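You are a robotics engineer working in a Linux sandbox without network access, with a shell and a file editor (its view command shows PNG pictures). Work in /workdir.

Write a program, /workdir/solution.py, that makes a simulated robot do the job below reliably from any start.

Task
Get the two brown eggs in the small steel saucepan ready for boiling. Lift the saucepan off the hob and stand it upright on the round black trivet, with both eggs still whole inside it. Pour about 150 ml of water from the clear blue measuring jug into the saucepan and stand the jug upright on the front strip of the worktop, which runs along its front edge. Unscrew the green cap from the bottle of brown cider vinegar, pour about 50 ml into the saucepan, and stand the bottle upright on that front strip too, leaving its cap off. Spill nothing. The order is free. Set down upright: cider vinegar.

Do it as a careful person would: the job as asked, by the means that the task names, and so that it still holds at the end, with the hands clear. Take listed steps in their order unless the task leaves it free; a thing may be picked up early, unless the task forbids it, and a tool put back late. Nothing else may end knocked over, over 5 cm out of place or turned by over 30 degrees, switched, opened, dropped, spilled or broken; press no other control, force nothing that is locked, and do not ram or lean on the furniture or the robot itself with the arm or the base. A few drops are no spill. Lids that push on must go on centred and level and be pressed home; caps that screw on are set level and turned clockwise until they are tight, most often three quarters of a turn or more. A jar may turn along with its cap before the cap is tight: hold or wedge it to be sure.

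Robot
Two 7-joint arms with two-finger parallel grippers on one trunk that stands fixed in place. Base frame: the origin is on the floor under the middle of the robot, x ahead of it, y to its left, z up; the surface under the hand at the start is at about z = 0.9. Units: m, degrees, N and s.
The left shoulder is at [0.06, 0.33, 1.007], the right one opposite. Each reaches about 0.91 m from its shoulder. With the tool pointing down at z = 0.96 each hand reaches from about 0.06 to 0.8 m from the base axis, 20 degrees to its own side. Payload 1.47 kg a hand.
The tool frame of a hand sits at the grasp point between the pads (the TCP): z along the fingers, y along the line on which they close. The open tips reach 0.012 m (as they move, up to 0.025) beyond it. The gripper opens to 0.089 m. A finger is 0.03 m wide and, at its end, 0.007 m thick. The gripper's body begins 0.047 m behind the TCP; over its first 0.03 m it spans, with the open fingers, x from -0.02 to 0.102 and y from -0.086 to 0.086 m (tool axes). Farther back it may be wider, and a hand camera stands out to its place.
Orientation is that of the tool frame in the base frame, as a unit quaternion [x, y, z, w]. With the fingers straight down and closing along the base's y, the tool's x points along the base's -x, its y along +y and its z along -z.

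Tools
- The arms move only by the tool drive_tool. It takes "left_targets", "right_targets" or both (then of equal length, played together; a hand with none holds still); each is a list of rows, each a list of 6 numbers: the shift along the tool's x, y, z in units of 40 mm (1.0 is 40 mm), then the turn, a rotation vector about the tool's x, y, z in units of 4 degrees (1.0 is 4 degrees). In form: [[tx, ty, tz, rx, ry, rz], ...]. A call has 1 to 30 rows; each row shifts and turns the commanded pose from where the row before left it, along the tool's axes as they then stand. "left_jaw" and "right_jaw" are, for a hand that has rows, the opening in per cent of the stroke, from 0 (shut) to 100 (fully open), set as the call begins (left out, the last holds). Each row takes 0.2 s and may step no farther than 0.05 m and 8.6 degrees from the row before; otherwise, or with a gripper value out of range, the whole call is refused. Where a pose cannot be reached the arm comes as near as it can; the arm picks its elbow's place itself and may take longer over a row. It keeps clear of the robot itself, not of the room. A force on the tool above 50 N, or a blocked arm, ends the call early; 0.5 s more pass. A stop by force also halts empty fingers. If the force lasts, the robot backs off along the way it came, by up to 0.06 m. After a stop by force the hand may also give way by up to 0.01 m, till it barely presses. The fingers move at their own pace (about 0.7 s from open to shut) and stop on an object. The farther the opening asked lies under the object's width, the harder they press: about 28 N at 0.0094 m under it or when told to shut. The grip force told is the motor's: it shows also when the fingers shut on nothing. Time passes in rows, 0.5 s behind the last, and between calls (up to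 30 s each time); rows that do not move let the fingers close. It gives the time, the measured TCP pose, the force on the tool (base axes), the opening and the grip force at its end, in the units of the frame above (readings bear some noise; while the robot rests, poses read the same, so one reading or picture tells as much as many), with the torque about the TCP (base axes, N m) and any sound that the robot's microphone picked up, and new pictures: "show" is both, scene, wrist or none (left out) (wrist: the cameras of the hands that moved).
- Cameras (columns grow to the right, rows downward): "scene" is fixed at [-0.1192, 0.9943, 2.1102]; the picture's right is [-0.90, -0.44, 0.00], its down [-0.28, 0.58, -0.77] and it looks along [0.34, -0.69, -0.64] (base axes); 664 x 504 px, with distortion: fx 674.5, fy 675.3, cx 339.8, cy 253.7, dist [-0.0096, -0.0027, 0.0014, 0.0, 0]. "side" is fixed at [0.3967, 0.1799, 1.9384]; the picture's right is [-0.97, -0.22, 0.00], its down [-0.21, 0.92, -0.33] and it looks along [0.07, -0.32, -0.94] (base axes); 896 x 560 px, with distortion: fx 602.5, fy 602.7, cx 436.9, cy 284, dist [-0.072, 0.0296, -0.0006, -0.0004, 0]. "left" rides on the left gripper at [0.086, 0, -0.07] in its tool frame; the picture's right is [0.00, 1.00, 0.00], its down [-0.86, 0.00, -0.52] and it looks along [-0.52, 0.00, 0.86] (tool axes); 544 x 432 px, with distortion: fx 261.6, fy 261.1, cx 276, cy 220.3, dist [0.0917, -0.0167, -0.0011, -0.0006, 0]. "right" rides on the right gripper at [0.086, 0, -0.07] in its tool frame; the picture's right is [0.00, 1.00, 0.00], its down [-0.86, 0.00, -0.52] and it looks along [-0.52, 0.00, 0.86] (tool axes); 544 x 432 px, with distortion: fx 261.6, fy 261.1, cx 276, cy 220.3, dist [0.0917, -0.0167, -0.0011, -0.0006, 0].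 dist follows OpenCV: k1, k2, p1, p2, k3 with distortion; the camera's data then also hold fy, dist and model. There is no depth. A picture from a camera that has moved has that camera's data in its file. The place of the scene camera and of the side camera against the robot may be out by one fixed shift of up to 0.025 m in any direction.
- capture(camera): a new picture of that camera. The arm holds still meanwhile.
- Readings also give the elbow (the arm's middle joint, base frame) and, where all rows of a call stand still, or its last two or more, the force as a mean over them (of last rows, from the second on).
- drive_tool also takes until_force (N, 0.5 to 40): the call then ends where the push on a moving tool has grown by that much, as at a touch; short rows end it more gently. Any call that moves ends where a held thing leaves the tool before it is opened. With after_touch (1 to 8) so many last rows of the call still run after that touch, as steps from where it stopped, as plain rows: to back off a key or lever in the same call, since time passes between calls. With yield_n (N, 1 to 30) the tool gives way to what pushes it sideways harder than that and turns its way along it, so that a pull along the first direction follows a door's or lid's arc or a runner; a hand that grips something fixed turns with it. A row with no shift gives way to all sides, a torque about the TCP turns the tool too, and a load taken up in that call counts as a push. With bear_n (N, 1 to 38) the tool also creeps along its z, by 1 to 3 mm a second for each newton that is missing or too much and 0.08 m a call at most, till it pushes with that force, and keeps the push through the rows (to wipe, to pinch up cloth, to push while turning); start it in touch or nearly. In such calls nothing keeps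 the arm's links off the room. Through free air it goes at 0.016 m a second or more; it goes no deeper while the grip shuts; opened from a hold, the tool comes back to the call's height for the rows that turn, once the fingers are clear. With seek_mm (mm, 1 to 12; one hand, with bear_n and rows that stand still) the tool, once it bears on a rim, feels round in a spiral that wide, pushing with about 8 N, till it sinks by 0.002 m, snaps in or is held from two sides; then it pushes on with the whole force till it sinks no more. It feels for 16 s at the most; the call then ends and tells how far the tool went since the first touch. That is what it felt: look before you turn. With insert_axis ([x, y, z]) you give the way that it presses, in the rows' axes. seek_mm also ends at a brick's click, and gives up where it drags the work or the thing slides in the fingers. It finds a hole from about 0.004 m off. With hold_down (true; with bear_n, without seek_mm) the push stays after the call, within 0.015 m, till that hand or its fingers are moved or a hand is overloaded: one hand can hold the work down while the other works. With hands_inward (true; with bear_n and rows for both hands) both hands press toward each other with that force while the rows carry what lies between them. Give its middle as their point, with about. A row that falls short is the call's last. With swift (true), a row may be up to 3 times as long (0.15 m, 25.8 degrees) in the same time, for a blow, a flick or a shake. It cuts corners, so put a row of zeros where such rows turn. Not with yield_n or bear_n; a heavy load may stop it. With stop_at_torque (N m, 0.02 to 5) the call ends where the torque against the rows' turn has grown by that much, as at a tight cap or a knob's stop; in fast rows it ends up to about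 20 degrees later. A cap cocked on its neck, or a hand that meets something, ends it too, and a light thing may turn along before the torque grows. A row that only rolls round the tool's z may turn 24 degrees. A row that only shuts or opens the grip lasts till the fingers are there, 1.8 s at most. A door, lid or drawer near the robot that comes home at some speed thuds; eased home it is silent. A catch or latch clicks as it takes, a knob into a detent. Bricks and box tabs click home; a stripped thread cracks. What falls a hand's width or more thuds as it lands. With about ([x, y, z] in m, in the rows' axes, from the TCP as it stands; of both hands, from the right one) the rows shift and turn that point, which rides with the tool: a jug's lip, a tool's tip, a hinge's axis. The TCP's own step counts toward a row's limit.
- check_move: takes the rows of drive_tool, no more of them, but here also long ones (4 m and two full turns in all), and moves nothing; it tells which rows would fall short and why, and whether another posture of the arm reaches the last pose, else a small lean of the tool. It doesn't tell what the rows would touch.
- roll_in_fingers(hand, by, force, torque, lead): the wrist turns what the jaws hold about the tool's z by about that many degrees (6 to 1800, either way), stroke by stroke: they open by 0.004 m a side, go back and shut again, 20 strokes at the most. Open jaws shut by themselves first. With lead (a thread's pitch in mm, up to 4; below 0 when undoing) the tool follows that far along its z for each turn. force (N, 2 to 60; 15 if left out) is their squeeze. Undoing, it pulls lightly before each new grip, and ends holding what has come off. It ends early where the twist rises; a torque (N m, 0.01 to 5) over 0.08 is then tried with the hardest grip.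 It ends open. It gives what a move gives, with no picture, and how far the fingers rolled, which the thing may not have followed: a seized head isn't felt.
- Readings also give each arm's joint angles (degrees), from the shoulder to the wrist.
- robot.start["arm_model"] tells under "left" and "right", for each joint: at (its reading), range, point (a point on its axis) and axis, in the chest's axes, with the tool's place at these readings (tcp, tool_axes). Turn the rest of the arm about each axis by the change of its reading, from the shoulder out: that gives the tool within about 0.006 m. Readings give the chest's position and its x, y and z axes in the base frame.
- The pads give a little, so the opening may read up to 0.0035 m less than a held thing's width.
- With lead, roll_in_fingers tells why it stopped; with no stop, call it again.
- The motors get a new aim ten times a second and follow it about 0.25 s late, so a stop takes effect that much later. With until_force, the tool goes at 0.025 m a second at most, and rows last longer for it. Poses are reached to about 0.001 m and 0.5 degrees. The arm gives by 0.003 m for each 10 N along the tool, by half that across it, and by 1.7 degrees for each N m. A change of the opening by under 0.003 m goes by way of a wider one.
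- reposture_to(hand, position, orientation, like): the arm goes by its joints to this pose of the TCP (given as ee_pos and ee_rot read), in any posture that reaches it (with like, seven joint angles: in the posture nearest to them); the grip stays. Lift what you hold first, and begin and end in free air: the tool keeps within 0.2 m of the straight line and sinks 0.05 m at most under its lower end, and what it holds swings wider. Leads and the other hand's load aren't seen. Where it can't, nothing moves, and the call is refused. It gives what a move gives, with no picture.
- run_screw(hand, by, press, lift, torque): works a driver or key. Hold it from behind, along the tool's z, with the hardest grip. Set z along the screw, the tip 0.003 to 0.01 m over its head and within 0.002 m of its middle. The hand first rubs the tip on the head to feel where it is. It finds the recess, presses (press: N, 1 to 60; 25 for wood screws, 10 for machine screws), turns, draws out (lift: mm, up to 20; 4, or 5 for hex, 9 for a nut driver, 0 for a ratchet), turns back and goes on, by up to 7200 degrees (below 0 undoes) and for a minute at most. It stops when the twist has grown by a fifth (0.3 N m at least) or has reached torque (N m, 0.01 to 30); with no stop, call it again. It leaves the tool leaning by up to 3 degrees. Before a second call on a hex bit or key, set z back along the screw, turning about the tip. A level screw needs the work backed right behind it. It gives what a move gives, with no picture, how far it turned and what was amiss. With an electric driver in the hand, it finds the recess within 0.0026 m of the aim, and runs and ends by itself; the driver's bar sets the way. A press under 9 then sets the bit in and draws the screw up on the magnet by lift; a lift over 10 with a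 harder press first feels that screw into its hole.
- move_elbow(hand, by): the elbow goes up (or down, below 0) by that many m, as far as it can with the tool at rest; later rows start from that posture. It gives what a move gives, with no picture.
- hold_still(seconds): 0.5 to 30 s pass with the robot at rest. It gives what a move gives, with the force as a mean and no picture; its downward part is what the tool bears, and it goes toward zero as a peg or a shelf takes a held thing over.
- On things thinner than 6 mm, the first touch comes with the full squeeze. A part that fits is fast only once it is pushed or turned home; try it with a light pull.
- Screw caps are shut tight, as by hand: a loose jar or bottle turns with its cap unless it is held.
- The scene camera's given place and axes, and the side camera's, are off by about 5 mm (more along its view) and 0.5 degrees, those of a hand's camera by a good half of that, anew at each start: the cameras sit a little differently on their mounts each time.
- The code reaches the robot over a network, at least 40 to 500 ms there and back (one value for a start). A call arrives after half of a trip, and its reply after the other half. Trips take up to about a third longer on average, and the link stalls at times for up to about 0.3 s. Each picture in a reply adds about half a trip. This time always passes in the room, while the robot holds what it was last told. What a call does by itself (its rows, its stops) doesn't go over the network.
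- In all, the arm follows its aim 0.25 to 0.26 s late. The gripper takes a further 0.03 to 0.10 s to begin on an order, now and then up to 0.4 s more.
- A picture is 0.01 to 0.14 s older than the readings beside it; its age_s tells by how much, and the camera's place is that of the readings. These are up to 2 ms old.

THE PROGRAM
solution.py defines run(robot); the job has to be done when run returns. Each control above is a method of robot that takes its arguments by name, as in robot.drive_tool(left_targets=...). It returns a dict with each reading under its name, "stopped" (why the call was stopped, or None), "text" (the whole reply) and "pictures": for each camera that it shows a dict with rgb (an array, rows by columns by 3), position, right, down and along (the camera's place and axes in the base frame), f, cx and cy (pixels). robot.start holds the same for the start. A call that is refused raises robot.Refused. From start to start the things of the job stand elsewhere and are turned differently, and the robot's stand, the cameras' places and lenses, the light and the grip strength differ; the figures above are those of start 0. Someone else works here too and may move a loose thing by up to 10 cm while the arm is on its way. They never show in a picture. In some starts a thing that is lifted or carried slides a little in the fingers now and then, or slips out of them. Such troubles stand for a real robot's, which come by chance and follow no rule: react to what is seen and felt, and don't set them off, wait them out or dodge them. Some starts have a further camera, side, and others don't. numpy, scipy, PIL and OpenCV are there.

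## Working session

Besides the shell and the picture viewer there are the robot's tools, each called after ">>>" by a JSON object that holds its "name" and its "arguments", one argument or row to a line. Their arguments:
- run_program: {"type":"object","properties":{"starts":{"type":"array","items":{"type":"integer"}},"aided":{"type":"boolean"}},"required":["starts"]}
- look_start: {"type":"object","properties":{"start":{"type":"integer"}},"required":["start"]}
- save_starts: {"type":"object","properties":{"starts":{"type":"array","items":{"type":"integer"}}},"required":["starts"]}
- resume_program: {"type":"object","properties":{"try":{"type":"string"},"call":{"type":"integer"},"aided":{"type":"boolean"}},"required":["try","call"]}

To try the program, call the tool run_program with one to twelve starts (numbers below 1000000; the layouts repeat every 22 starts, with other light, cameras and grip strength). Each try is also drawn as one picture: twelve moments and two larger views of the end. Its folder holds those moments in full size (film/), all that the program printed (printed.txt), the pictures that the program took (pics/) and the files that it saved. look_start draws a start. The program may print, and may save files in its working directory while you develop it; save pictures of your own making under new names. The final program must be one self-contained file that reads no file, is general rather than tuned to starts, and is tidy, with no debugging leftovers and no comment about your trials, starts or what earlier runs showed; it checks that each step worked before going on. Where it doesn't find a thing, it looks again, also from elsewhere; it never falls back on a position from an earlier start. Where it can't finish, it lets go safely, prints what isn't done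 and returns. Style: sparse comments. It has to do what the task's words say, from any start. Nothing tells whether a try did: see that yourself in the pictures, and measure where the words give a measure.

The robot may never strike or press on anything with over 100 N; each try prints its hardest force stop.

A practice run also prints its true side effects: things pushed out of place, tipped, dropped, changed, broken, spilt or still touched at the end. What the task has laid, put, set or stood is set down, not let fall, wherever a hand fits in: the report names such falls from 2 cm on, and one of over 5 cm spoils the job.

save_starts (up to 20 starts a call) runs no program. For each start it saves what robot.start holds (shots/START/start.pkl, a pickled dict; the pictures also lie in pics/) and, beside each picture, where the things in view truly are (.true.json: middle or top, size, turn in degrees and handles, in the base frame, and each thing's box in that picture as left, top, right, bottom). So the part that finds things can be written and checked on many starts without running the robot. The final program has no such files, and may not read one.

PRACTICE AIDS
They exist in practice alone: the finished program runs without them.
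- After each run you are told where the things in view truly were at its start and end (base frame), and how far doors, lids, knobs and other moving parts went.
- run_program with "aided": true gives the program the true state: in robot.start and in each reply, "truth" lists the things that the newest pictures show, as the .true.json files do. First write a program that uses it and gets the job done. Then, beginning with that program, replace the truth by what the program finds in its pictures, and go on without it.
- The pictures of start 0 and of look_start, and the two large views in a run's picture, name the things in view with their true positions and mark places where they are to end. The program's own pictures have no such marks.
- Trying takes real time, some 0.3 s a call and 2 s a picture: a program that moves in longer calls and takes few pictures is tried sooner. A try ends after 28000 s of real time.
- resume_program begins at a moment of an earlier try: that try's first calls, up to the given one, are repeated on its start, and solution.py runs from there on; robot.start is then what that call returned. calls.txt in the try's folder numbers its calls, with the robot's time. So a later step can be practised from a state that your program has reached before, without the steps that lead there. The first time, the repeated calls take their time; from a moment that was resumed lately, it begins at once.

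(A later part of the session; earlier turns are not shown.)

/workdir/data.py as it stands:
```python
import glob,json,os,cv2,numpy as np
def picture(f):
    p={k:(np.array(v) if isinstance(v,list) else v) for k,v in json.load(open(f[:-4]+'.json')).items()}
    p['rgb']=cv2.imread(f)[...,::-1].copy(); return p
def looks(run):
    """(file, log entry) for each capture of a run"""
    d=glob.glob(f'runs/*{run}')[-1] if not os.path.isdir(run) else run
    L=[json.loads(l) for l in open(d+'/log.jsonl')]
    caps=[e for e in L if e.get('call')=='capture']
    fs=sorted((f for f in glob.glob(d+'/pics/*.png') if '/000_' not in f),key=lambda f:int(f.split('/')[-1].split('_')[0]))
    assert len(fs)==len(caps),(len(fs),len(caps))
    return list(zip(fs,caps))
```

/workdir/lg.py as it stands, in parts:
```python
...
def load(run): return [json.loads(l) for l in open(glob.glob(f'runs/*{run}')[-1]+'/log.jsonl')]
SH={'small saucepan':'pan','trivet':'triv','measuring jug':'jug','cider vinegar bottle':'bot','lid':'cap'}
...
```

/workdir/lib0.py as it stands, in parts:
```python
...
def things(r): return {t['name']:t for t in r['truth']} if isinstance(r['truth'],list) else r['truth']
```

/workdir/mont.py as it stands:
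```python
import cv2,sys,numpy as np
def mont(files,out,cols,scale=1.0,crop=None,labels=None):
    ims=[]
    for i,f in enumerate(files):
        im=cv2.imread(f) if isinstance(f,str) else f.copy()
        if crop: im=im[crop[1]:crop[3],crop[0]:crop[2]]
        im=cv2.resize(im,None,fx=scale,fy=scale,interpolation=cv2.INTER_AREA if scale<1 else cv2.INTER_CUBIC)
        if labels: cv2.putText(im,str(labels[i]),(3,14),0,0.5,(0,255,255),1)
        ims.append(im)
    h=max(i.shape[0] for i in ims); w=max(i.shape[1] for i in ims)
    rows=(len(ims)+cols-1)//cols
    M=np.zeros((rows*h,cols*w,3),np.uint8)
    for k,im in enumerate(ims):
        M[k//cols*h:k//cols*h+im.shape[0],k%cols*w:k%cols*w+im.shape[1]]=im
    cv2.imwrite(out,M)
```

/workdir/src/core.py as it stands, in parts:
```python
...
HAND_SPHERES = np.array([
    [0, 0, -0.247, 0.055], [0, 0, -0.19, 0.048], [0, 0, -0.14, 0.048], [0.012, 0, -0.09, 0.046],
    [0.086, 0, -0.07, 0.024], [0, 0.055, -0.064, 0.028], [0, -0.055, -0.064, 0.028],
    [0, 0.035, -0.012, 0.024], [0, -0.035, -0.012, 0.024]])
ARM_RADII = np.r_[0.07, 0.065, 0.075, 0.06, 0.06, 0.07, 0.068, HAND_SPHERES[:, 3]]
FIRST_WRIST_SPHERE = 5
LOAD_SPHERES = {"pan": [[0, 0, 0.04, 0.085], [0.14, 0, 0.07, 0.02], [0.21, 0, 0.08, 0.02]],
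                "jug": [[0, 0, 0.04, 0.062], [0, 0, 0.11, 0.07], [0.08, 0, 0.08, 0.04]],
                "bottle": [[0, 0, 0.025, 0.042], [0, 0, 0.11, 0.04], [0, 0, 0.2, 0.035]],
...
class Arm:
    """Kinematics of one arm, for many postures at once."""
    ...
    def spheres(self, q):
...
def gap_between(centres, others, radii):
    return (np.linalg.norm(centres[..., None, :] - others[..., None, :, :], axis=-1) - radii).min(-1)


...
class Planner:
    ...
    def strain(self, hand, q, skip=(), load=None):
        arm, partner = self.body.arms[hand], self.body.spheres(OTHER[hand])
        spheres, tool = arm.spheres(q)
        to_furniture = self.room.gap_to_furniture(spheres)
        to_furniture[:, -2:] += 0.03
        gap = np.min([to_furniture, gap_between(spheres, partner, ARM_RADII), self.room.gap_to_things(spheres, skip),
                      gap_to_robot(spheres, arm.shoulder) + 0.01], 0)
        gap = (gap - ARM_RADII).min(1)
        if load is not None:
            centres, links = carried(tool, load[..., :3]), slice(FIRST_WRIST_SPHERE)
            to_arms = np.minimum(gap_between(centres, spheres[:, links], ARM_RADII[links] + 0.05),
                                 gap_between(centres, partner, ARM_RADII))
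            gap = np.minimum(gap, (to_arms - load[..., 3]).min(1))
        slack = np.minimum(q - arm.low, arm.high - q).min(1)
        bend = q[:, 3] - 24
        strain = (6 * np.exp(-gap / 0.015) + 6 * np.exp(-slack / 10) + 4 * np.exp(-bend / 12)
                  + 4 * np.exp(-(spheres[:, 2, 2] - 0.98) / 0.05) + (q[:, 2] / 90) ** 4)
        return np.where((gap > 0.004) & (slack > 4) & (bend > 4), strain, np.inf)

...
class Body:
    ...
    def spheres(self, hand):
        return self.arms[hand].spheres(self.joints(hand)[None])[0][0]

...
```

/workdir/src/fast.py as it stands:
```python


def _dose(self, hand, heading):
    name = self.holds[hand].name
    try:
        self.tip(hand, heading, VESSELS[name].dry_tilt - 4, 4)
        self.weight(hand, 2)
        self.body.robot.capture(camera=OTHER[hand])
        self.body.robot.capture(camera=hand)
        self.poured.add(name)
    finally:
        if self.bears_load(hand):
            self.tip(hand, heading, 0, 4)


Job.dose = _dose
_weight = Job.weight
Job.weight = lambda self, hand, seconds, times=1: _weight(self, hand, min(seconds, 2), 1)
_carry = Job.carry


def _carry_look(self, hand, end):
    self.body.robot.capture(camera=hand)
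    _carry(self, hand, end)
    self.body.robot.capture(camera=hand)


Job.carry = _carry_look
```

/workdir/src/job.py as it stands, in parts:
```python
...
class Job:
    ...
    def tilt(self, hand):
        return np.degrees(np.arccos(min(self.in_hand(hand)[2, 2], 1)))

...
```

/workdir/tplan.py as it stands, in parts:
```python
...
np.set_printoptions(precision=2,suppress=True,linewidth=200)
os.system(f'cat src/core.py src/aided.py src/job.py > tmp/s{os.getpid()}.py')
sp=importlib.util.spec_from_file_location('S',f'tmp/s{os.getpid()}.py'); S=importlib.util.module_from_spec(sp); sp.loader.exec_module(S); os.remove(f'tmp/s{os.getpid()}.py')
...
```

```bash
cd /workdir && cat > slide.py <<'EOF'
import sys,numpy as np
from lg import load,SH
from scipy.spatial.transform import Rotation as R
run,a,b,k,h=sys.argv[1],int(sys.argv[2]),int(sys.argv[3]),sys.argv[4],sys.argv[5]
k={v:n for n,v in SH.items()}[k]
for e in load(run):
    if 'reply' not in e or not a<=e['n']<=b: continue
    r=e['reply']
    if h+'_ee_pos' not in r or k not in e['truth']: continue
    v=e['truth'][k]; q=R.from_quat(r[h+'_ee_rot']).inv().apply(np.array(v[0])-r[h+'_ee_pos'])
    print(e['n'],r['time'],e['call'][:5],'>'.join(e['stack'][-4:]),'z',r[h+'_ee_pos'][2],'rel',q.round(3),'yaw,tilt',v[1:], 'w',r[h+'_grip_width'],r[h+'_finger_force'],r[h+'_ft_torque'])
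EOF
python3 slide.py start209 70 95 jug right; python3 slide.py start209 50 62 pan right;  python3 slide.py start204 105 116 pan left; python3 slide.py start205 100 125 bot left
```

```text
70 163.1 drive close_on>go_exactly>go>follow z 1.0774 rel [-0.002 -0.059  0.111] yaw,tilt [-166.0, 0] w 0.0712 0.1 [-0.05, -0.01, 0.05]
71 164.1 drive close_on>go_exactly>go>follow z 1.0775 rel [ 0.    -0.06   0.111] yaw,tilt [-166.0, 0] w 0.0712 0.0 [0.03, 0.01, 0.01]
72 167.6 drive take>close_on>go>follow z 1.0075 rel [-0.    -0.061  0.04 ] yaw,tilt [-166.0, 0] w 0.0712 0.0 [0.02, 0.0, -0.01]
73 169.5 drive _run_code>pour>take>jaw z 1.008 rel [-0.   -0.06  0.04] yaw,tilt [-166.0, 0] w 0.0502 28.4 [-0.13, 0.01, -0.03]
74 171.2 drive pour>lift>go>follow z 1.0276 rel [-0.    -0.059  0.04 ] yaw,tilt [-166.0, 1] w 0.0502 27.6 [-0.07, 0.27, 0.0]
75 172.9 hold_ pour>lift>bears_load>weigh z 1.0276 rel [-0.    -0.059  0.04 ] yaw,tilt [-166.0, 1] w 0.0502 27.5 [-0.07, 0.29, -0.01]
76 175.7 hold_ _run_code>pour>weight>weigh z 1.0276 rel [-0.    -0.059  0.04 ] yaw,tilt [-166.0, 1] w 0.0502 27.8 [-0.03, 0.27, -0.02]
79 181.9 drive _carry_look>carry>go>follow z 1.0301 rel [ 0.    -0.058  0.053] yaw,tilt [-60.0, 1] w 0.0509 24.1 [-0.26, -0.13, 0.0]
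82 186.9 drive _dose>tip>go>follow z 1.1274 rel [-0.    -0.059  0.053] yaw,tilt [-59.0, 50] w 0.0495 26.8 [-0.04, -0.03, 0.01]
83 189.8 hold_ pour>_dose>weight>weigh z 1.1275 rel [ 0.    -0.058  0.053] yaw,tilt [-59.0, 50] w 0.0495 26.1 [0.01, 0.02, -0.05]
86 192.4 hold_ pour>_dose>bears_load>weigh z 1.1275 rel [ 0.    -0.058  0.053] yaw,tilt [-59.0, 50] w 0.0495 26.0 [0.01, 0.01, 0.0]
87 196.7 drive _dose>tip>go>follow z 1.0263 rel [ 0.    -0.059  0.053] yaw,tilt [-60.0, 0] w 0.0495 26.9 [-0.24, -0.13, 0.07]
89 201.6 drive _carry_look>carry>go>follow z 1.0297 rel [-0.001 -0.058  0.053] yaw,tilt [-60.0, 0] w 0.0495 26.4 [-0.27, -0.14, 0.02]
91 203.8 drive stand_on_strip>set_down>lower>follow z 1.0204 rel [ 0.    -0.059  0.052] yaw,tilt [-60.0, 0] w 0.0495 26.7 [-0.19, -0.13, 0.0]
92 205.2 drive stand_on_strip>set_down>release>jaw z 1.0207 rel [ 0.001 -0.058  0.054] yaw,tilt [-60.0, 0] w 0.0715 0.0 [0.01, 0.01, 0.01]
93 207.2 drive set_down>release>go>follow z 1.0892 rel [ 0.    -0.059  0.123] yaw,tilt [-60.0, 0] w 0.0715 0.1 [-0.03, -0.03, 0.0]
94 208.4 drive set_down>release>go>follow z 1.15 rel [ 0.001 -0.028  0.181] yaw,tilt [-60.0, 0] w 0.0715 0.1 [0.01, 0.05, 0.0]
50 124.8 drive take>close_on>go>follow z 1.015 rel [0.012 0.001 0.037] yaw,tilt [-176.0, 1] w 0.0443 0.0 [-0.02, 0.22, 0.03]
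51 126.2 drive _run_code>move_pan>take>jaw z 1.0144 rel [ 0.013 -0.     0.036] yaw,tilt [-176.0, 1] w 0.0239 28.4 [-0.1, 0.35, -0.03]
52 128.6 drive move_pan>lift>go>follow z 1.0355 rel [ 0.013 -0.     0.037] yaw,tilt [-175.0, 1] w 0.0239 28.0 [-0.05, 0.57, 0.02]
53 130.4 hold_ move_pan>lift>bears_load>weigh z 1.0355 rel [ 0.013 -0.     0.037] yaw,tilt [-175.0, 1] w 0.0239 28.0 [-0.07, 0.59, 0.01]
56 137.7 drive _carry_look>carry>go>follow z 1.0024 rel [ 0.013 -0.     0.042] yaw,tilt [-180.0, 1] w 0.0237 27.6 [-0.01, 0.62, 0.0]
59 140.8 drive move_pan>set_down>lower>follow z 0.9863 rel [0.013 0.    0.043] yaw,tilt [-180.0, 0] w 0.0237 28.3 [0.07, 0.39, 0.04]
60 142.2 drive move_pan>set_down>release>jaw z 0.9861 rel [ 0.013 -0.001  0.042] yaw,tilt [-180.0, 0] w 0.0446 0.1 [0.01, -0.01, 0.02]
61 144.0 drive set_down>release>go>follow z 1.0318 rel [-0.018 -0.002  0.076] yaw,tilt [-180.0, 0] w 0.0446 0.1 [0.04, 0.0, -0.01]
62 145.2 drive set_down>release>go>follow z 1.0858 rel [-0.054 -0.001  0.116] yaw,tilt [-180.0, 0] w 0.0446 0.1 [-0.02, -0.04, 0.01]
105 235.5 drive take>close_on>go>follow z 1.0158 rel [ 0.009 -0.     0.035] yaw,tilt [-175.0, 0] w 0.0444 0.1 [-0.01, 0.11, -0.05]
106 236.9 drive _run_code>move_pan>take>jaw z 1.0154 rel [ 0.008 -0.     0.034] yaw,tilt [-175.0, 0] w 0.0272 27.7 [0.01, 0.22, 0.04]
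107 239.2 drive move_pan>lift>go>follow z 1.0354 rel [ 0.009 -0.001  0.034] yaw,tilt [-176.0, 0] w 0.0272 27.9 [-0.08, 0.55, 0.05]
108 241.0 hold_ move_pan>lift>bears_load>weigh z 1.0357 rel [ 0.009 -0.     0.034] yaw,tilt [-176.0, 0] w 0.0272 27.5 [-0.06, 0.53, 0.03]
111 247.5 drive _carry_look>carry>go>follow z 1.012 rel [ 0.009 -0.     0.042] yaw,tilt [-165.0, 2] w 0.024 27.2 [-0.15, 0.56, -0.02]
114 251.3 drive move_pan>set_down>lower>follow z 0.989 rel [ 0.009 -0.     0.041] yaw,tilt [-165.0, 1] w 0.024 28.3 [-0.15, 0.27, 0.03]
115 252.5 drive move_pan>set_down>release>jaw z 0.9896 rel [0.007 0.    0.041] yaw,tilt [-164.0, 0] w 0.0447 0.0 [0.04, 0.02, -0.01]
116 253.9 drive set_down>release>go>follow z 1.0351 rel [-0.023  0.002  0.077] yaw,tilt [-164.0, 0] w 0.0447 0.0 [0.02, -0.01, -0.01]
100 249.1 drive close_on>go_exactly>go>follow z 0.9901 rel [0.041 0.    0.084] yaw,tilt [123.0, 0] w 0.0888 0.0 [0.04, -0.01, 0.0]
101 253.6 drive take>close_on>go>follow z 0.9897 rel [ 0.026  0.    -0.005] yaw,tilt [123.0, 0] w 0.0888 0.1 [-0.01, -0.01, -0.04]
102 255.6 drive _run_code>pour>take>jaw z 0.9897 rel [ 0.026  0.    -0.005] yaw,tilt [123.0, 0] w 0.0642 27.8 [0.02, -0.04, 0.05]
103 257.2 drive pour>lift>go>follow z 1.0094 rel [ 0.026  0.001 -0.005] yaw,tilt [123.0, 0] w 0.0642 28.3 [-0.01, -0.03, -0.03]
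104 259.0 hold_ pour>lift>bears_load>weigh z 1.0092 rel [ 0.026  0.001 -0.005] yaw,tilt [123.0, 0] w 0.0642 28.0 [-0.01, 0.03, -0.01]
105 261.9 hold_ _run_code>pour>weight>weigh z 1.0092 rel [ 0.026  0.001 -0.005] yaw,tilt [123.0, 0] w 0.0642 27.7 [-0.02, -0.01, 0.0]
108 266.6 drive _carry_look>carry>go>follow z 1.0246 rel [ 0.026  0.    -0.005] yaw,tilt [68.0, 0] w 0.0642 28.2 [0.01, 0.02, 0.02]
111 272.9 drive _dose>tip>go>follow z 1.013 rel [ 0.026  0.    -0.005] yaw,tilt [57.0, 69] w 0.0642 27.8 [0.0, -0.01, 0.02]
112 275.7 hold_ pour>_dose>weight>weigh z 1.0129 rel [ 0.026  0.001 -0.005] yaw,tilt [57.0, 69] w 0.0642 27.9 [-0.02, -0.07, 0.0]
115 278.6 hold_ pour>_dose>bears_load>weigh z 1.0129 rel [ 0.026  0.001 -0.005] yaw,tilt [57.0, 69] w 0.0642 27.8 [-0.03, -0.04, 0.01]
116 283.8 drive _dose>tip>go>follow z 1.016 rel [ 0.026  0.    -0.005] yaw,tilt [65.0, 0] w 0.0631 26.1 [0.0, 0.03, -0.01]
118 289.4 drive _carry_look>carry>go>follow z 1.0121 rel [ 0.021  0.001 -0.005] yaw,tilt [105.0, 1] w 0.0631 26.2 [0.0, -0.02, 0.01]
120 292.4 drive stand_on_strip>set_down>lower>follow z 0.9949 rel [ 0.022 -0.    -0.005] yaw,tilt [105.0, 1] w 0.0631 26.1 [0.05, 0.02, -0.02]
121 294.0 drive stand_on_strip>set_down>release>jaw z 0.9951 rel [ 0.021 -0.    -0.003] yaw,tilt [105.0, 0] w 0.0887 0.1 [-0.02, 0.0, 0.0]
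122 296.3 drive set_down>release>go>follow z 0.9945 rel [ 0.037 -0.     0.087] yaw,tilt [105.0, 0] w 0.0887 0.1 [0.04, 0.01, 0.01]
123 298.1 drive set_down>release>go>follow z 1.1446 rel [-0.111 -0.001  0.111] yaw,tilt [105.0, 0] w 0.0887 0.0 [-0.01, -0.03, 0.0]
125 302.5 drive enter_any>enter>go>follow z 1.2708 rel [-0.108  0.062  0.284] yaw,tilt [105.0, 0] w 0.0887 0.0 [-0.02, 0.02, 0.05]
```

```bash
cd /workdir && python3 - <<'EOF'
from lg import load
for e in load('start204'):
    if 'reply' in e and e['n'] in (15,30,45,76): print(e['n'],e['args'],[l for l in e['text'].split('\n') if not l.startswith(('left_','right_','chest'))], e['reply']['right_joint angles'],e['reply']['right_elbow'],e['reply']['stopped'])
EOF
python3 lg.py start204 40 66 | grep "take" | grep -v capt| cut -c1-150; python3 -c "
import pickle;d=pickle.load(open('/workdir/shots/6/start.pkl','rb'));print(d['arm_model']['right']['range'])"
```

```text
15 {'right_targets': 4, 'right_jaw': 100} ['time: 35.2', 'right hand out of reach, approached as far as the arm can: row 3 (row 3: the arm would meet the other arm; short by 0.038 m and 0.0 degrees)', "right joints allow a turn about the tool's z of: [60.0, -130.0]"] [105.4, 34.8, -31.3, 102.3, 82.0, -45.7, -41.2] [0.0294, -0.1274, 1.2207] None
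30 {'right_targets': 4, 'right_jaw': 100} ['time: 69.4', 'right hand out of reach, approached as far as the arm can: row 2 (row 2: the arm would meet the other arm; short by 0.025 m and 0.0 degrees)', "right joints allow a turn about the tool's z of: [230.0, -120.0]"] [88.5, 29.6, -9.7, 99.5, 78.3, -54.0, -49.2] [0.0718, -0.1394, 1.2354] None
45 {'right_targets': 4, 'right_jaw': 100} ['time: 100.7', 'right hand out of reach, approached as far as the arm can: row 2 (row 2: the arm would meet the other arm; short by 0.013 m and 0.0 degrees)', "right joints allow a turn about the tool's z of: [240.0, -50.0]"] [71.2, 30.6, 12.0, 99.4, 71.6, -61.8, -50.7] [0.1097, -0.1431, 1.2339] None
76 {'right_targets': 4} ['time: 181.2', 'right hand out of reach, approached as far as the arm can: row 2 (row 2: the arm would meet the other arm; short by 0.013 m and 0.0 degrees)', "right joints allow a turn about the tool's z of: [0.0, -140.0]"] [103.3, 35.2, -28.4, 104.3, 79.1, -47.7, -37.7] [0.038, -0.123, 1.2211] None
43 t99 r212 drive take>enter>go>follow right [0.393 0.22  1.142] q[71, 26, 12, 92, 78, -60, -62] w0.089 F[1.7, -0.7, -0.4]
45 t101 r218 drive uncap>take>go>follow right [0.394 0.222 1.081] q[71, 30, 12, 99, 71, -61, -50] w0.089 F[-0.7, -0.5, 0.1]
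58 t130 r273 drive take>enter>go>follow right [0.393 0.217 1.137] q[76, 25, 5, 94, 80, -57, -60] w0.089 F[-0.3, 0.3, 0.6]
60 t134 r282 drive uncap>take>go>follow right [0.394 0.222 0.99 ] q[103, 43, -29, 106, 75, -48, -26] w0.089 F[0.4, 0.0, 0.5]
63 t139 r292 drive take>close_on>go>follow right [0.473 0.256 0.99 ] q[93, 52, -30, 89, 75, -39, -30] w0.089 F[0.7, -1.0, -0.7]
64 t141 r298 drive _run_code>uncap>take>jaw right [0.473 0.256 0.99 ] q[93, 51, -30, 90, 74, -39, -30] w0.064 F[-0.5, -0.6, 0.2] bot[[0.477, 0.257, 1.
[[-175.0, 175.0], [-116.0, 118.0], [-175.0, 175.0], [-3.0, 181.0], [-175.0, 175.0], [-95.0, 178.0], [-175.0, 175.0]]
```

```bash
cd /workdir && cat > S.py <<'EOF'
import os,importlib.util
def module(*parts):
    f=f'/workdir/tmp/s{os.getpid()}.py'; os.system('cd /workdir; cat '+' '.join(f'src/{p}.py' for p in parts)+f' > {f}')
    sp=importlib.util.spec_from_file_location('S',f); S=importlib.util.module_from_spec(sp); sp.loader.exec_module(S); os.remove(f); return S
EOF
python3 - <<'EOF'
import numpy as np,pickle
np.set_printoptions(precision=3,suppress=True,linewidth=200)
from S import module; S=module('core')
from lg import load
st=pickle.load(open('shots/6/start.pkl','rb')); A={h:S.Arm(st['arm_model'][h],st) for h in S.HANDS}
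for run in ['start204','start200','start201','start202','start203','start205','start206','start207','start209','start210','start213','start215']:
  out=[]
  for e in load(run):
    if 'reply' in e and 'left_joint angles' in e['reply']:
        sp={h:A[h].spheres(np.array([e['reply'][h+'_joint angles']]))[0][0] for h in A}
        g=np.linalg.norm(sp['right'][:,None]-sp['left'],axis=-1)-S.ARM_RADII[:,None]-S.ARM_RADII
        i,j=np.unravel_index(g.argmin(),g.shape)
        if 'out of reach' in e['text']: print(run,e['n'],'SHORT',g.min().round(3),i,j,sp['right'][i],sp['left'][j],[l for l in e['text'].split('\n') if 'out of reach' in l][0][55:])
        else: out.append((round(float(g.min()),3),int(i),int(j),e['n']))
  print(run,sorted(out)[:1],sorted(o for o in out if o[2]<2 or o[1]<2)[:1])
EOF
```

```text
start204 10 SHORT 0.42 13 12 [ 0.348 -0.306  1.34 ] [0.419 0.165 1.326] an: row 1
start204 12 SHORT 0.452 2 2 [-0.104 -0.309  1.255] [-0.064  0.292  1.275] n: row 1
start204 15 SHORT 0.055 6 0 [0.142 0.161 1.053] [0.06  0.33  1.007] an: row 3 (row 3: the arm would meet the other arm; short by 0.038 m and 0.0 degrees)
start204 25 SHORT 0.413 2 2 [-0.104 -0.319  1.255] [-0.101  0.244  1.242] an: row 1
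start204 27 SHORT 0.433 2 2 [-0.104 -0.319  1.255] [-0.043  0.26   1.277] n: row 1
start204 30 SHORT 0.058 6 0 [0.141 0.168 1.083] [0.06  0.33  1.007] an: row 2 (row 2: the arm would meet the other arm; short by 0.025 m and 0.0 degrees)
start204 40 SHORT 0.391 2 2 [-0.11  -0.341  1.251] [-0.094  0.199  1.226] an: row 1
start204 42 SHORT 0.468 2 2 [-0.11  -0.341  1.251] [-0.055  0.274  1.276] n: row 1
start204 45 SHORT 0.055 6 0 [0.141 0.169 1.076] [0.06  0.33  1.007] an: row 2 (row 2: the arm would meet the other arm; short by 0.013 m and 0.0 degrees)
start204 55 SHORT 0.376 2 3 [-0.1   -0.306  1.257] [-0.033  0.197  1.318] an: row 1
start204 57 SHORT 0.446 2 2 [-0.1   -0.306  1.257] [-0.066  0.289  1.274] n: row 1
start204 76 SHORT 0.057 6 0 [0.142 0.155 1.034] [0.06  0.33  1.007] an: row 2 (row 2: the arm would meet the other arm; short by 0.013 m and 0.0 degrees)
start204 87 SHORT 0.057 6 0 [0.142 0.155 1.033] [0.06  0.33  1.007] n: row 1
start204 97 SHORT 0.42 13 12 [ 0.347 -0.307  1.341] [0.418 0.164 1.327] an: row 1
start204 99 SHORT 0.474 2 2 [-0.106 -0.32   1.254] [-0.073  0.303  1.272] n: row 1
start204 120 SHORT 0.467 2 2 [-0.106 -0.32   1.254] [-0.069  0.296  1.273] n: row 1
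start204 151 SHORT 0.385 2 2 [-0.07  -0.238  1.259] [-0.07   0.296  1.273] an: row 1
start204 182 SHORT 0.38 2 2 [-0.07  -0.239  1.259] [-0.064  0.292  1.275] n: row 1
start204 192 SHORT 0.348 2 3 [-0.083 -0.254  1.256] [-0.032  0.221  1.328] an: row 1
start204 194 SHORT 0.368 2 2 [-0.084 -0.253  1.256] [-0.042  0.263  1.279] n: row 1
start204 [(0.034, 11, 15, 70)] [(0.05, 6, 1, 28)]
start200 10 SHORT 0.443 2 5 [-0.039 -0.289  1.285] [0.149 0.263 1.364] an: row 1
start200 12 SHORT 0.478 2 2 [-0.039 -0.289  1.285] [-0.113  0.334  1.249] n: row 1
start200 33 SHORT 0.467 2 2 [-0.045 -0.296  1.283] [0.136 0.294 1.292] an: row 1
start200 43 SHORT 0.51 1 0 [-0.01  -0.299  1.132] [0.06  0.33  1.007] n: row 1
start200 64 SHORT 0.52 0 0 [ 0.06  -0.33   1.007] [0.06  0.33  1.007] an: row 1
start200 95 SHORT 0.513 1 0 [-0.012 -0.302  1.132] [0.06  0.33  1.007] an: row 1
start200 126 SHORT 0.492 2 2 [-0.049 -0.303  1.283] [-0.115  0.334  1.248] n: row 1
start200 136 SHORT 0.419 2 5 [-0.031 -0.283  1.286] [0.145 0.248 1.36 ] an: row 1
start200 138 SHORT 0.488 2 2 [-0.032 -0.283  1.286] [-0.112  0.349  1.249] n: row 1
start200 [(0.028, 11, 14, 25)] [(0.263, 7, 0, 58)]
start201 10 SHORT 0.346 13 12 [ 0.349 -0.229  1.34 ] [0.418 0.167 1.327] an: row 1
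start201 12 SHORT 0.497 0 1 [ 0.06  -0.33   1.007] [0.017 0.286 1.14 ] n: row 1
start201 33 SHORT 0.497 13 5 [ 0.347 -0.231  1.343] [0.378 0.359 1.415] an: row 1
start201 43 SHORT 0.479 2 2 [-0.115 -0.337  1.248] [0.011 0.277 1.296] n: row 1
start201 65 SHORT 0.508 2 2 [-0.115 -0.337  1.248] [-0.03   0.314  1.29 ] n: row 1
start201 97 SHORT 0.517 0 1 [ 0.06  -0.33   1.007] [-0.002  0.306  1.137] an: row 1
start201 128 SHORT 0.506 0 1 [ 0.06  -0.33   1.007] [0.012 0.295 1.141] n: row 1
start201 138 SHORT 0.348 13 12 [ 0.347 -0.232  1.341] [0.419 0.165 1.327] an: row 1
start201 140 SHORT 0.509 0 1 [ 0.06  -0.33   1.007] [0.003 0.298 1.138] n: row 1
start201 [(0.027, 11, 14, 25)] [(0.49, 2, 1, 66)]
start202 10 SHORT 0.277 13 12 [ 0.347 -0.161  1.341] [0.417 0.165 1.327] an: row 1
start202 12 SHORT 0.508 13 2 [ 0.347 -0.161  1.341] [0.009 0.346 1.3  ] n: row 1
start202 34 SHORT 0.434 13 2 [ 0.347 -0.163  1.341] [0.16  0.338 1.287] an: row 1
start202 44 SHORT 0.506 13 2 [ 0.346 -0.162  1.341] [0.009 0.343 1.3  ] n: row 1
start202 65 SHORT 0.48 13 2 [ 0.347 -0.163  1.341] [0.031 0.327 1.303] n: row 1
start202 84 SHORT 0.479 13 2 [ 0.348 -0.16   1.341] [0.031 0.327 1.303] an: row 1
start202 115 SHORT 0.478 13 2 [ 0.348 -0.159  1.342] [0.031 0.327 1.303] an: row 1
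start202 146 SHORT 0.481 13 2 [ 0.347 -0.159  1.342] [0.028 0.328 1.303] n: row 1
start202 156 SHORT 0.28 13 12 [ 0.347 -0.164  1.342] [0.417 0.164 1.328] an: row 1
start202 158 SHORT 0.5 13 2 [ 0.347 -0.165  1.342] [0.012 0.335 1.301] n: row 1
start202 [(0.026, 11, 14, 26)] [(0.157, 7, 0, 15)]
start203 10 SHORT 0.446 13 12 [ 0.348 -0.33   1.341] [0.418 0.166 1.326] an: row 1
start203 12 SHORT 0.436 2 2 [-0.085 -0.276  1.261] [-0.083  0.311  1.268] n: row 1
start203 33 SHORT 0.517 1 1 [-0.036 -0.309  1.116] [0.081 0.326 1.152] an: row 1
start203 43 SHORT 0.47 2 2 [-0.096 -0.304  1.259] [-0.087  0.316  1.265] n: row 1
start203 64 SHORT 0.428 2 2 [-0.096 -0.304  1.259] [-0.063  0.272  1.272] n: row 1
start203 96 SHORT 0.44 2 2 [-0.1   -0.316  1.257] [-0.063  0.273  1.272] an: row 1
start203 127 SHORT 0.445 2 2 [-0.101 -0.316  1.257] [-0.067  0.278  1.271] n: row 1
start203 137 SHORT 0.367 2 3 [-0.087 -0.29   1.263] [-0.032  0.206  1.323] an: row 1
start203 139 SHORT 0.431 2 2 [-0.087 -0.29   1.263] [-0.077  0.291  1.268] n: row 1
start203 [(0.029, 11, 15, 25)] [(0.116, 7, 0, 17)]
start205 10 SHORT 0.357 13 12 [ 0.347 -0.242  1.34 ] [0.417 0.165 1.327] an: row 1
start205 12 SHORT 0.511 0 1 [ 0.06  -0.33   1.007] [-0.002  0.3    1.136] n: row 1
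start205 33 SHORT 0.473 13 5 [ 0.346 -0.241  1.341] [0.349 0.324 1.42 ] an: row 1
start205 43 SHORT 0.52 0 0 [ 0.06  -0.33   1.007] [0.06  0.33  1.007] n: row 1
start205 64 SHORT 0.52 0 0 [ 0.06  -0.33   1.007] [0.06  0.33  1.007] n: row 1
start205 95 SHORT 0.52 0 0 [ 0.06  -0.33   1.007] [0.06  0.33  1.007] an: row 1
start205 126 SHORT 0.501 0 1 [ 0.06  -0.33   1.007] [0.007 0.29  1.138] n: row 1
start205 136 SHORT 0.36 13 12 [ 0.346 -0.245  1.342] [0.418 0.164 1.328] an: row 1
start205 138 SHORT 0.507 0 1 [ 0.06  -0.33   1.007] [0.001 0.296 1.137] n: row 1
start205 [(0.034, 11, 15, 26)] [(0.31, 13, 0, 17)]
start206 10 SHORT 0.261 13 12 [ 0.346 -0.146  1.342] [0.415 0.163 1.325] an: row 1
start206 12 SHORT 0.513 13 2 [ 0.346 -0.146  1.342] [0.004 0.364 1.297] n: row 1
start206 34 SHORT 0.438 13 4 [ 0.345 -0.148  1.341] [0.265 0.368 1.404] an: row 1
start206 44 SHORT 0.485 13 2 [ 0.346 -0.148  1.341] [0.028 0.345 1.303] n: row 1
start206 65 SHORT 0.502 13 2 [ 0.345 -0.148  1.341] [0.013 0.355 1.3  ] n: row 1
start206 84 SHORT 0.5 13 2 [ 0.345 -0.146  1.342] [0.013 0.355 1.3  ] an: row 1
start206 116 SHORT 0.515 13 2 [ 0.346 -0.147  1.343] [0.    0.364 1.297] n: row 1
start206 148 SHORT 0.497 13 2 [ 0.345 -0.146  1.343] [0.014 0.352 1.3  ] n: row 1
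start206 158 SHORT 0.266 13 12 [ 0.348 -0.151  1.342] [0.416 0.164 1.327] an: row 1
start206 160 SHORT 0.472 13 2 [ 0.348 -0.151  1.342] [0.04  0.334 1.304] n: row 1
start206 [(0.028, 11, 15, 27)] [(0.172, 0, 6, 106)]
start207 10 SHORT 0.32 13 12 [ 0.346 -0.204  1.345] [0.419 0.164 1.325] an: row 1
start207 12 SHORT 0.52 0 0 [ 0.06  -0.33   1.007] [0.06  0.33  1.007] n: row 1
start207 33 SHORT 0.451 13 5 [ 0.345 -0.206  1.339] [0.279 0.333 1.418] an: row 1
start207 43 SHORT 0.52 0 0 [ 0.06  -0.33   1.007] [0.06  0.33  1.007] n: row 1
start207 64 SHORT 0.512 5 2 [ 0.111 -0.325  1.398] [-0.007  0.313  1.297] n: row 1
start207 96 SHORT 0.489 5 2 [ 0.111 -0.325  1.398] [0.018 0.295 1.3  ] n: row 1
start207 127 SHORT 0.484 5 2 [ 0.111 -0.325  1.398] [0.024 0.291 1.3  ] n: row 1
start207 137 SHORT 0.324 13 12 [ 0.347 -0.207  1.341] [0.418 0.166 1.327] an: row 1
start207 139 SHORT 0.502 5 2 [ 0.113 -0.331  1.4  ] [0.009 0.3   1.299] n: row 1
start207 [(0.028, 15, 9, 65)] [(0.224, 13, 0, 18)]
start209 10 SHORT 0.453 2 3 [-0.074 -0.308  1.272] [-0.03   0.274  1.341] an: row 1
start209 12 SHORT 0.461 2 2 [-0.073 -0.309  1.272] [-0.101  0.301  1.256] n: row 1
start209 34 SHORT 0.456 2 2 [-0.056 -0.28   1.277] [0.165 0.284 1.282] an: row 1
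start209 44 SHORT 0.475 2 2 [-0.057 -0.28   1.276] [-0.108  0.342  1.252] n: row 1
start209 65 SHORT 0.45 2 2 [-0.034 -0.252  1.278] [-0.109  0.343  1.252] an: row 1
start209 97 SHORT 0.426 2 2 [-0.006 -0.223  1.277] [-0.109  0.343  1.252] an: row 1
start209 128 SHORT 0.4 2 2 [-0.006 -0.223  1.277] [-0.105  0.317  1.255] n: row 1
start209 138 SHORT 0.358 2 4 [-0.014 -0.233  1.279] [0.056 0.25  1.349] an: row 1
start209 140 SHORT 0.427 2 2 [-0.014 -0.233  1.279] [-0.107  0.336  1.253] n: row 1
start209 [(0.028, 11, 14, 26)] [(0.294, 13, 0, 60)]
start210 10 SHORT 0.444 2 5 [-0.027 -0.288  1.289] [0.15  0.269 1.365] an: row 1
start210 12 SHORT 0.489 2 2 [-0.027 -0.288  1.288] [-0.114  0.344  1.249] n: row 1
start210 34 SHORT 0.439 2 5 [-0.027 -0.293  1.289] [0.324 0.157 1.418] an: row 1
start210 44 SHORT 0.506 1 0 [-0.    -0.295  1.136] [0.06  0.33  1.007] n: row 1
start210 65 SHORT 0.513 1 0 [-0.007 -0.302  1.134] [0.06  0.33  1.007] an: row 1
start210 96 SHORT 0.496 1 0 [ 0.009 -0.286  1.137] [0.06  0.33  1.007] an: row 1
start210 127 SHORT 0.457 2 2 [-0.011 -0.276  1.291] [-0.112  0.322  1.25 ] n: row 1
start210 137 SHORT 0.414 2 4 [-0.022 -0.287  1.29 ] [0.056 0.253 1.349] an: row 1
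start210 139 SHORT 0.481 2 2 [-0.022 -0.287  1.29 ] [-0.114  0.336  1.248] n: row 1
start210 [(0.024, 11, 14, 26)] [(0.269, 7, 0, 59)]
start213 10 SHORT 0.468 2 5 [-0.016 -0.332  1.295] [0.148 0.254 1.364] an: row 1
start213 12 SHORT 0.52 0 0 [ 0.06  -0.33   1.007] [0.06  0.33  1.007] n: row 1
start213 33 SHORT 0.446 2 5 [ 0.011 -0.304  1.299] [0.308 0.192 1.42 ] an: row 1
start213 43 SHORT 0.504 2 12 [ 0.011 -0.304  1.299] [0.349 0.199 1.343] n: row 1
start213 64 SHORT 0.52 0 0 [ 0.06  -0.33   1.007] [0.06  0.33  1.007] an: row 1
start213 95 SHORT 0.52 1 0 [ 0.01  -0.309  1.143] [0.06  0.33  1.007] an: row 1
start213 126 SHORT 0.52 2 5 [-0.007 -0.324  1.297] [0.115 0.321 1.4  ] n: row 1
start213 136 SHORT 0.436 2 5 [ 0.015 -0.304  1.3  ] [0.149 0.258 1.363] an: row 1
start213 138 SHORT 0.497 2 12 [ 0.015 -0.304  1.3  ] [0.346 0.195 1.343] n: row 1
start213 [(0.032, 11, 14, 25)] [(0.257, 7, 0, 58)]
start215 10 SHORT 0.421 13 12 [ 0.346 -0.305  1.34 ] [0.418 0.166 1.325] an: row 1
start215 12 SHORT 0.487 2 2 [-0.11  -0.334  1.251] [-0.066  0.301  1.275] n: row 1
start215 34 SHORT 0.52 0 0 [ 0.06  -0.33   1.007] [0.06  0.33  1.007] an: row 1
start215 44 SHORT 0.467 2 2 [-0.109 -0.324  1.252] [-0.062  0.291  1.276] n: row 1
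start215 65 SHORT 0.433 2 2 [-0.109 -0.324  1.252] [-0.038  0.254  1.278] n: row 1
start215 84 SHORT 0.468 2 2 [-0.112 -0.358  1.248] [-0.038  0.254  1.278] an: row 1
start215 115 SHORT 0.375 2 2 [-0.089 -0.268  1.257] [-0.038  0.255  1.278] an: row 1
start215 146 SHORT 0.387 2 2 [-0.089 -0.268  1.257] [-0.049  0.267  1.277] n: row 1
start215 156 SHORT 0.345 2 3 [-0.096 -0.283  1.256] [-0.03   0.189  1.317] an: row 1
start215 158 SHORT 0.419 2 2 [-0.096 -0.283  1.256] [-0.058  0.285  1.277] n: row 1
start215 [(0.031, 11, 15, 27)] [(0.468, 1, 2, 97)]
```

```bash
cd /workdir && python3 - <<'EOF'
s=open('src/core.py').read()
s=s.replace("FIRST_WRIST_SPHERE = 5\n","FIRST_WRIST_SPHERE = 5\nPARTNER_RADII = ARM_RADII + np.r_[[0.06] * 7, [0] * len(HAND_SPHERES)]\n")
s=s.replace("gap_between(spheres, partner, ARM_RADII), self.room","gap_between(spheres, partner, PARTNER_RADII), self.room")
open('src/core.py','w').write(s)
from mont import mont
from data import *
D=looks('start209')
lab=[f.split('/')[-1][:5]+' '+'>'.join(x for x in e['stack'][-3:] if x not in('_run_code','take','_run_module_as_main')) for f,e in D]
print(len(D))
idx=[0,1,2,3,4,5,6,7]+list(range(11,len(D)-4))
mont([D[i][0] for i in idx],'v/m.png',7,0.52,labels=[lab[i] for i in idx])
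EOF
```

```text
44
```

View /workdir/v/m.png

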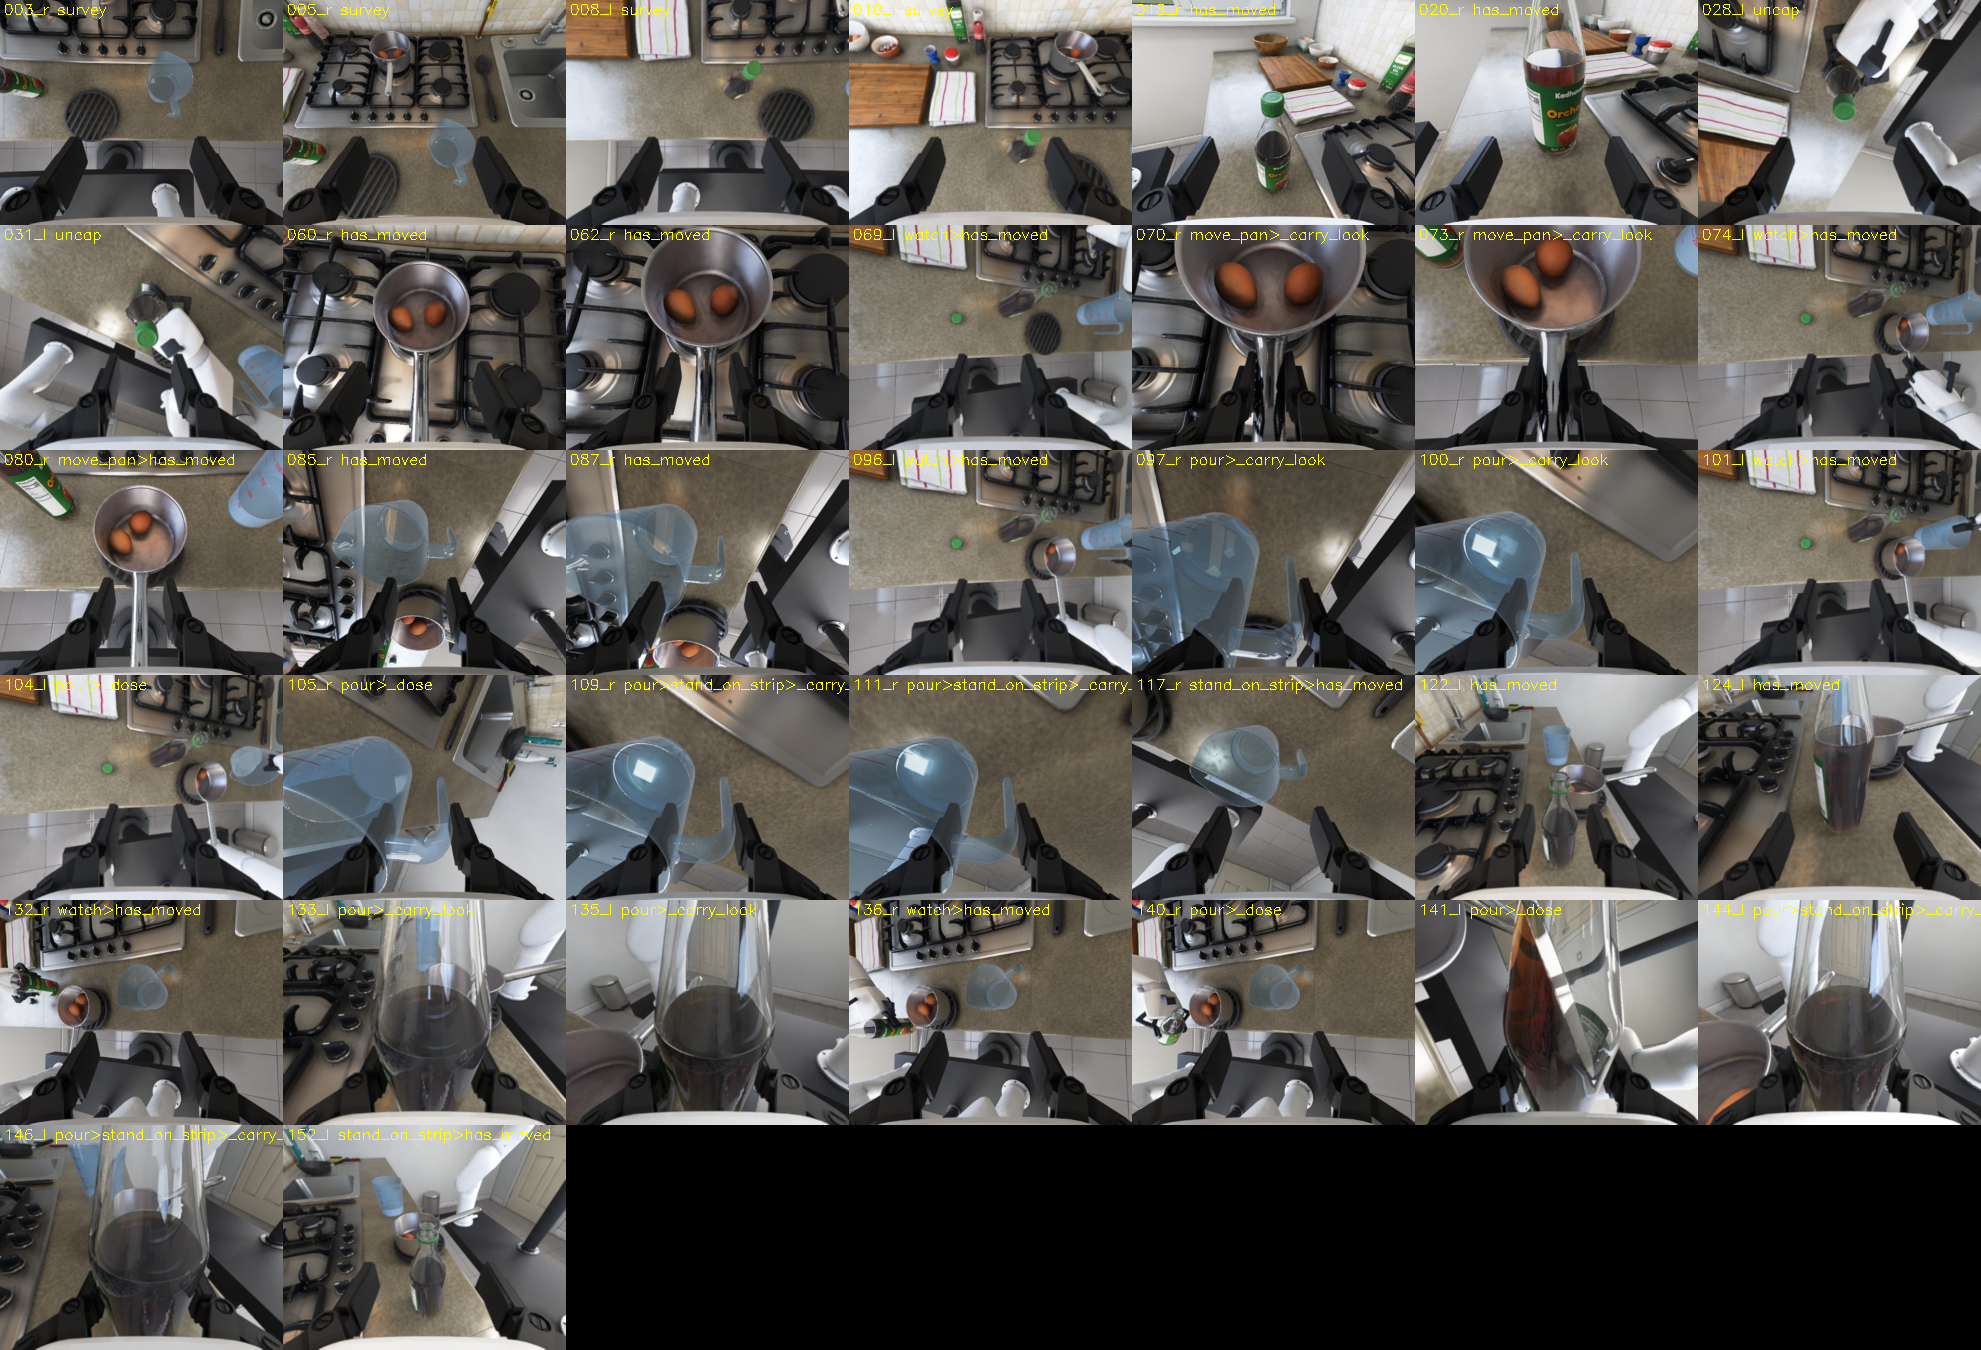

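```bash
cd /workdir
cat >> data.py <<'EOF'

import pickle
from scipy.spatial.transform import Rotation as _R
NAMES={"pan":"small saucepan","trivet":"trivet","jug":"measuring jug","bottle":"cider vinegar bottle","cap":"lid"}
def foot(name,v):
    back,half={"pan":(0.078,0.046),"trivet":(0,0.009),"jug":(0.0145,0.072),"bottle":(0,0.116),"cap":(0,0.009)}[name]
    a=np.radians(v[1]); P=np.eye(4); P[:3,3]=np.array(v[0])-[back*np.cos(a),back*np.sin(a),half]
    if name in('pan','jug'): P[:2,:2]=[[np.cos(a),-np.sin(a)],[np.sin(a),np.cos(a)]]
    return P
def dataset(*patterns):
    """one dict for each picture taken in aided runs"""
    out=[]
    for d in sorted(d for p in patterns for d in glob.glob(f'runs/{p}')):
        files=dict((e['n'],f) for f,e in looks(d)); last={}; things={}; tilt={}; edge=None; L=[json.loads(l) for l in open(d+'/log.jsonl')]
        for e in L:
            for k,v in e.get('truth',{}).items():
                if k=='front worktop strip': edge=v[0][0]-.13
                for n,t in NAMES.items():
                    if k==t and n not in things: things[n]=foot(n,v); tilt[n]=v[2]
        for e in L:
            if 'reply' not in e: continue
            for n,t in NAMES.items():
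                if t in e['truth']: things[n]=foot(n,e['truth'][t]); tilt[n]=e['truth'][t][2]
            if e['call']!='capture': last=e['reply']; continue
            out.append(dict(run=d.split('/')[-1],start=int(d.split('start')[-1]),file=files[e['n']],n=e['n'],hand=e['args']['camera'],stack=[s for s in e['stack'] if not s.startswith('_run')],reading=last,things=dict(things),tilt=dict(tilt),edge=edge,
                seen=[n for n,t in NAMES.items() if t in e['truth']],capped=bool(np.linalg.norm(things['cap'][:3,3]-things['bottle'][:3,3]-[0,0,.218])<.01)))
    return out
class Still:
    """stands in for the robot at the moment of a picture"""
    def __init__(s,d):
        s.start=dict(_start(d['start']%22)); s.start.update(d['reading']); s.d=d
    def capture(s,camera): return {'pictures':{camera:picture(s.d['file'])}}
_starts={}
def _start(n):
    if n not in _starts:
        _starts[n]=pickle.load(open(f'shots/{n}/start.pkl','rb')); _starts[n].pop('pictures')
    return _starts[n]
EOF
python3 - <<'EOF'
from data import *
from mont import mont
import pickle
D=dataset('006_*','007_*'); print(len(D)); pickle.dump(D,open('tmp/D.pkl','wb'))
st=pickle.load(open('shots/0/start.pkl','rb')); print({k:(type(v).__name__) for k,v in st['pictures']['right'].items()})
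sel=[d for d in D if d['start']==209]
mont([sel[i]['file'] for i in (0,9,16,27)],'v/m.png',2,1.5)
print([sel[i]['reading'][sel[i]['hand']+'_grip_width'] for i in (0,9,16,27)])
EOF
```

```text
702
{'position': 'ndarray', 'right': 'ndarray', 'down': 'ndarray', 'along': 'ndarray', 'f': 'float', 'cx': 'float', 'cy': 'float', 'fy': 'float', 'dist': 'ndarray', 'model': 'str', 'age_s': 'float', 'rgb': 'ndarray'}
[0.0887, 0.0314, 0.0492, 0.0495]
```

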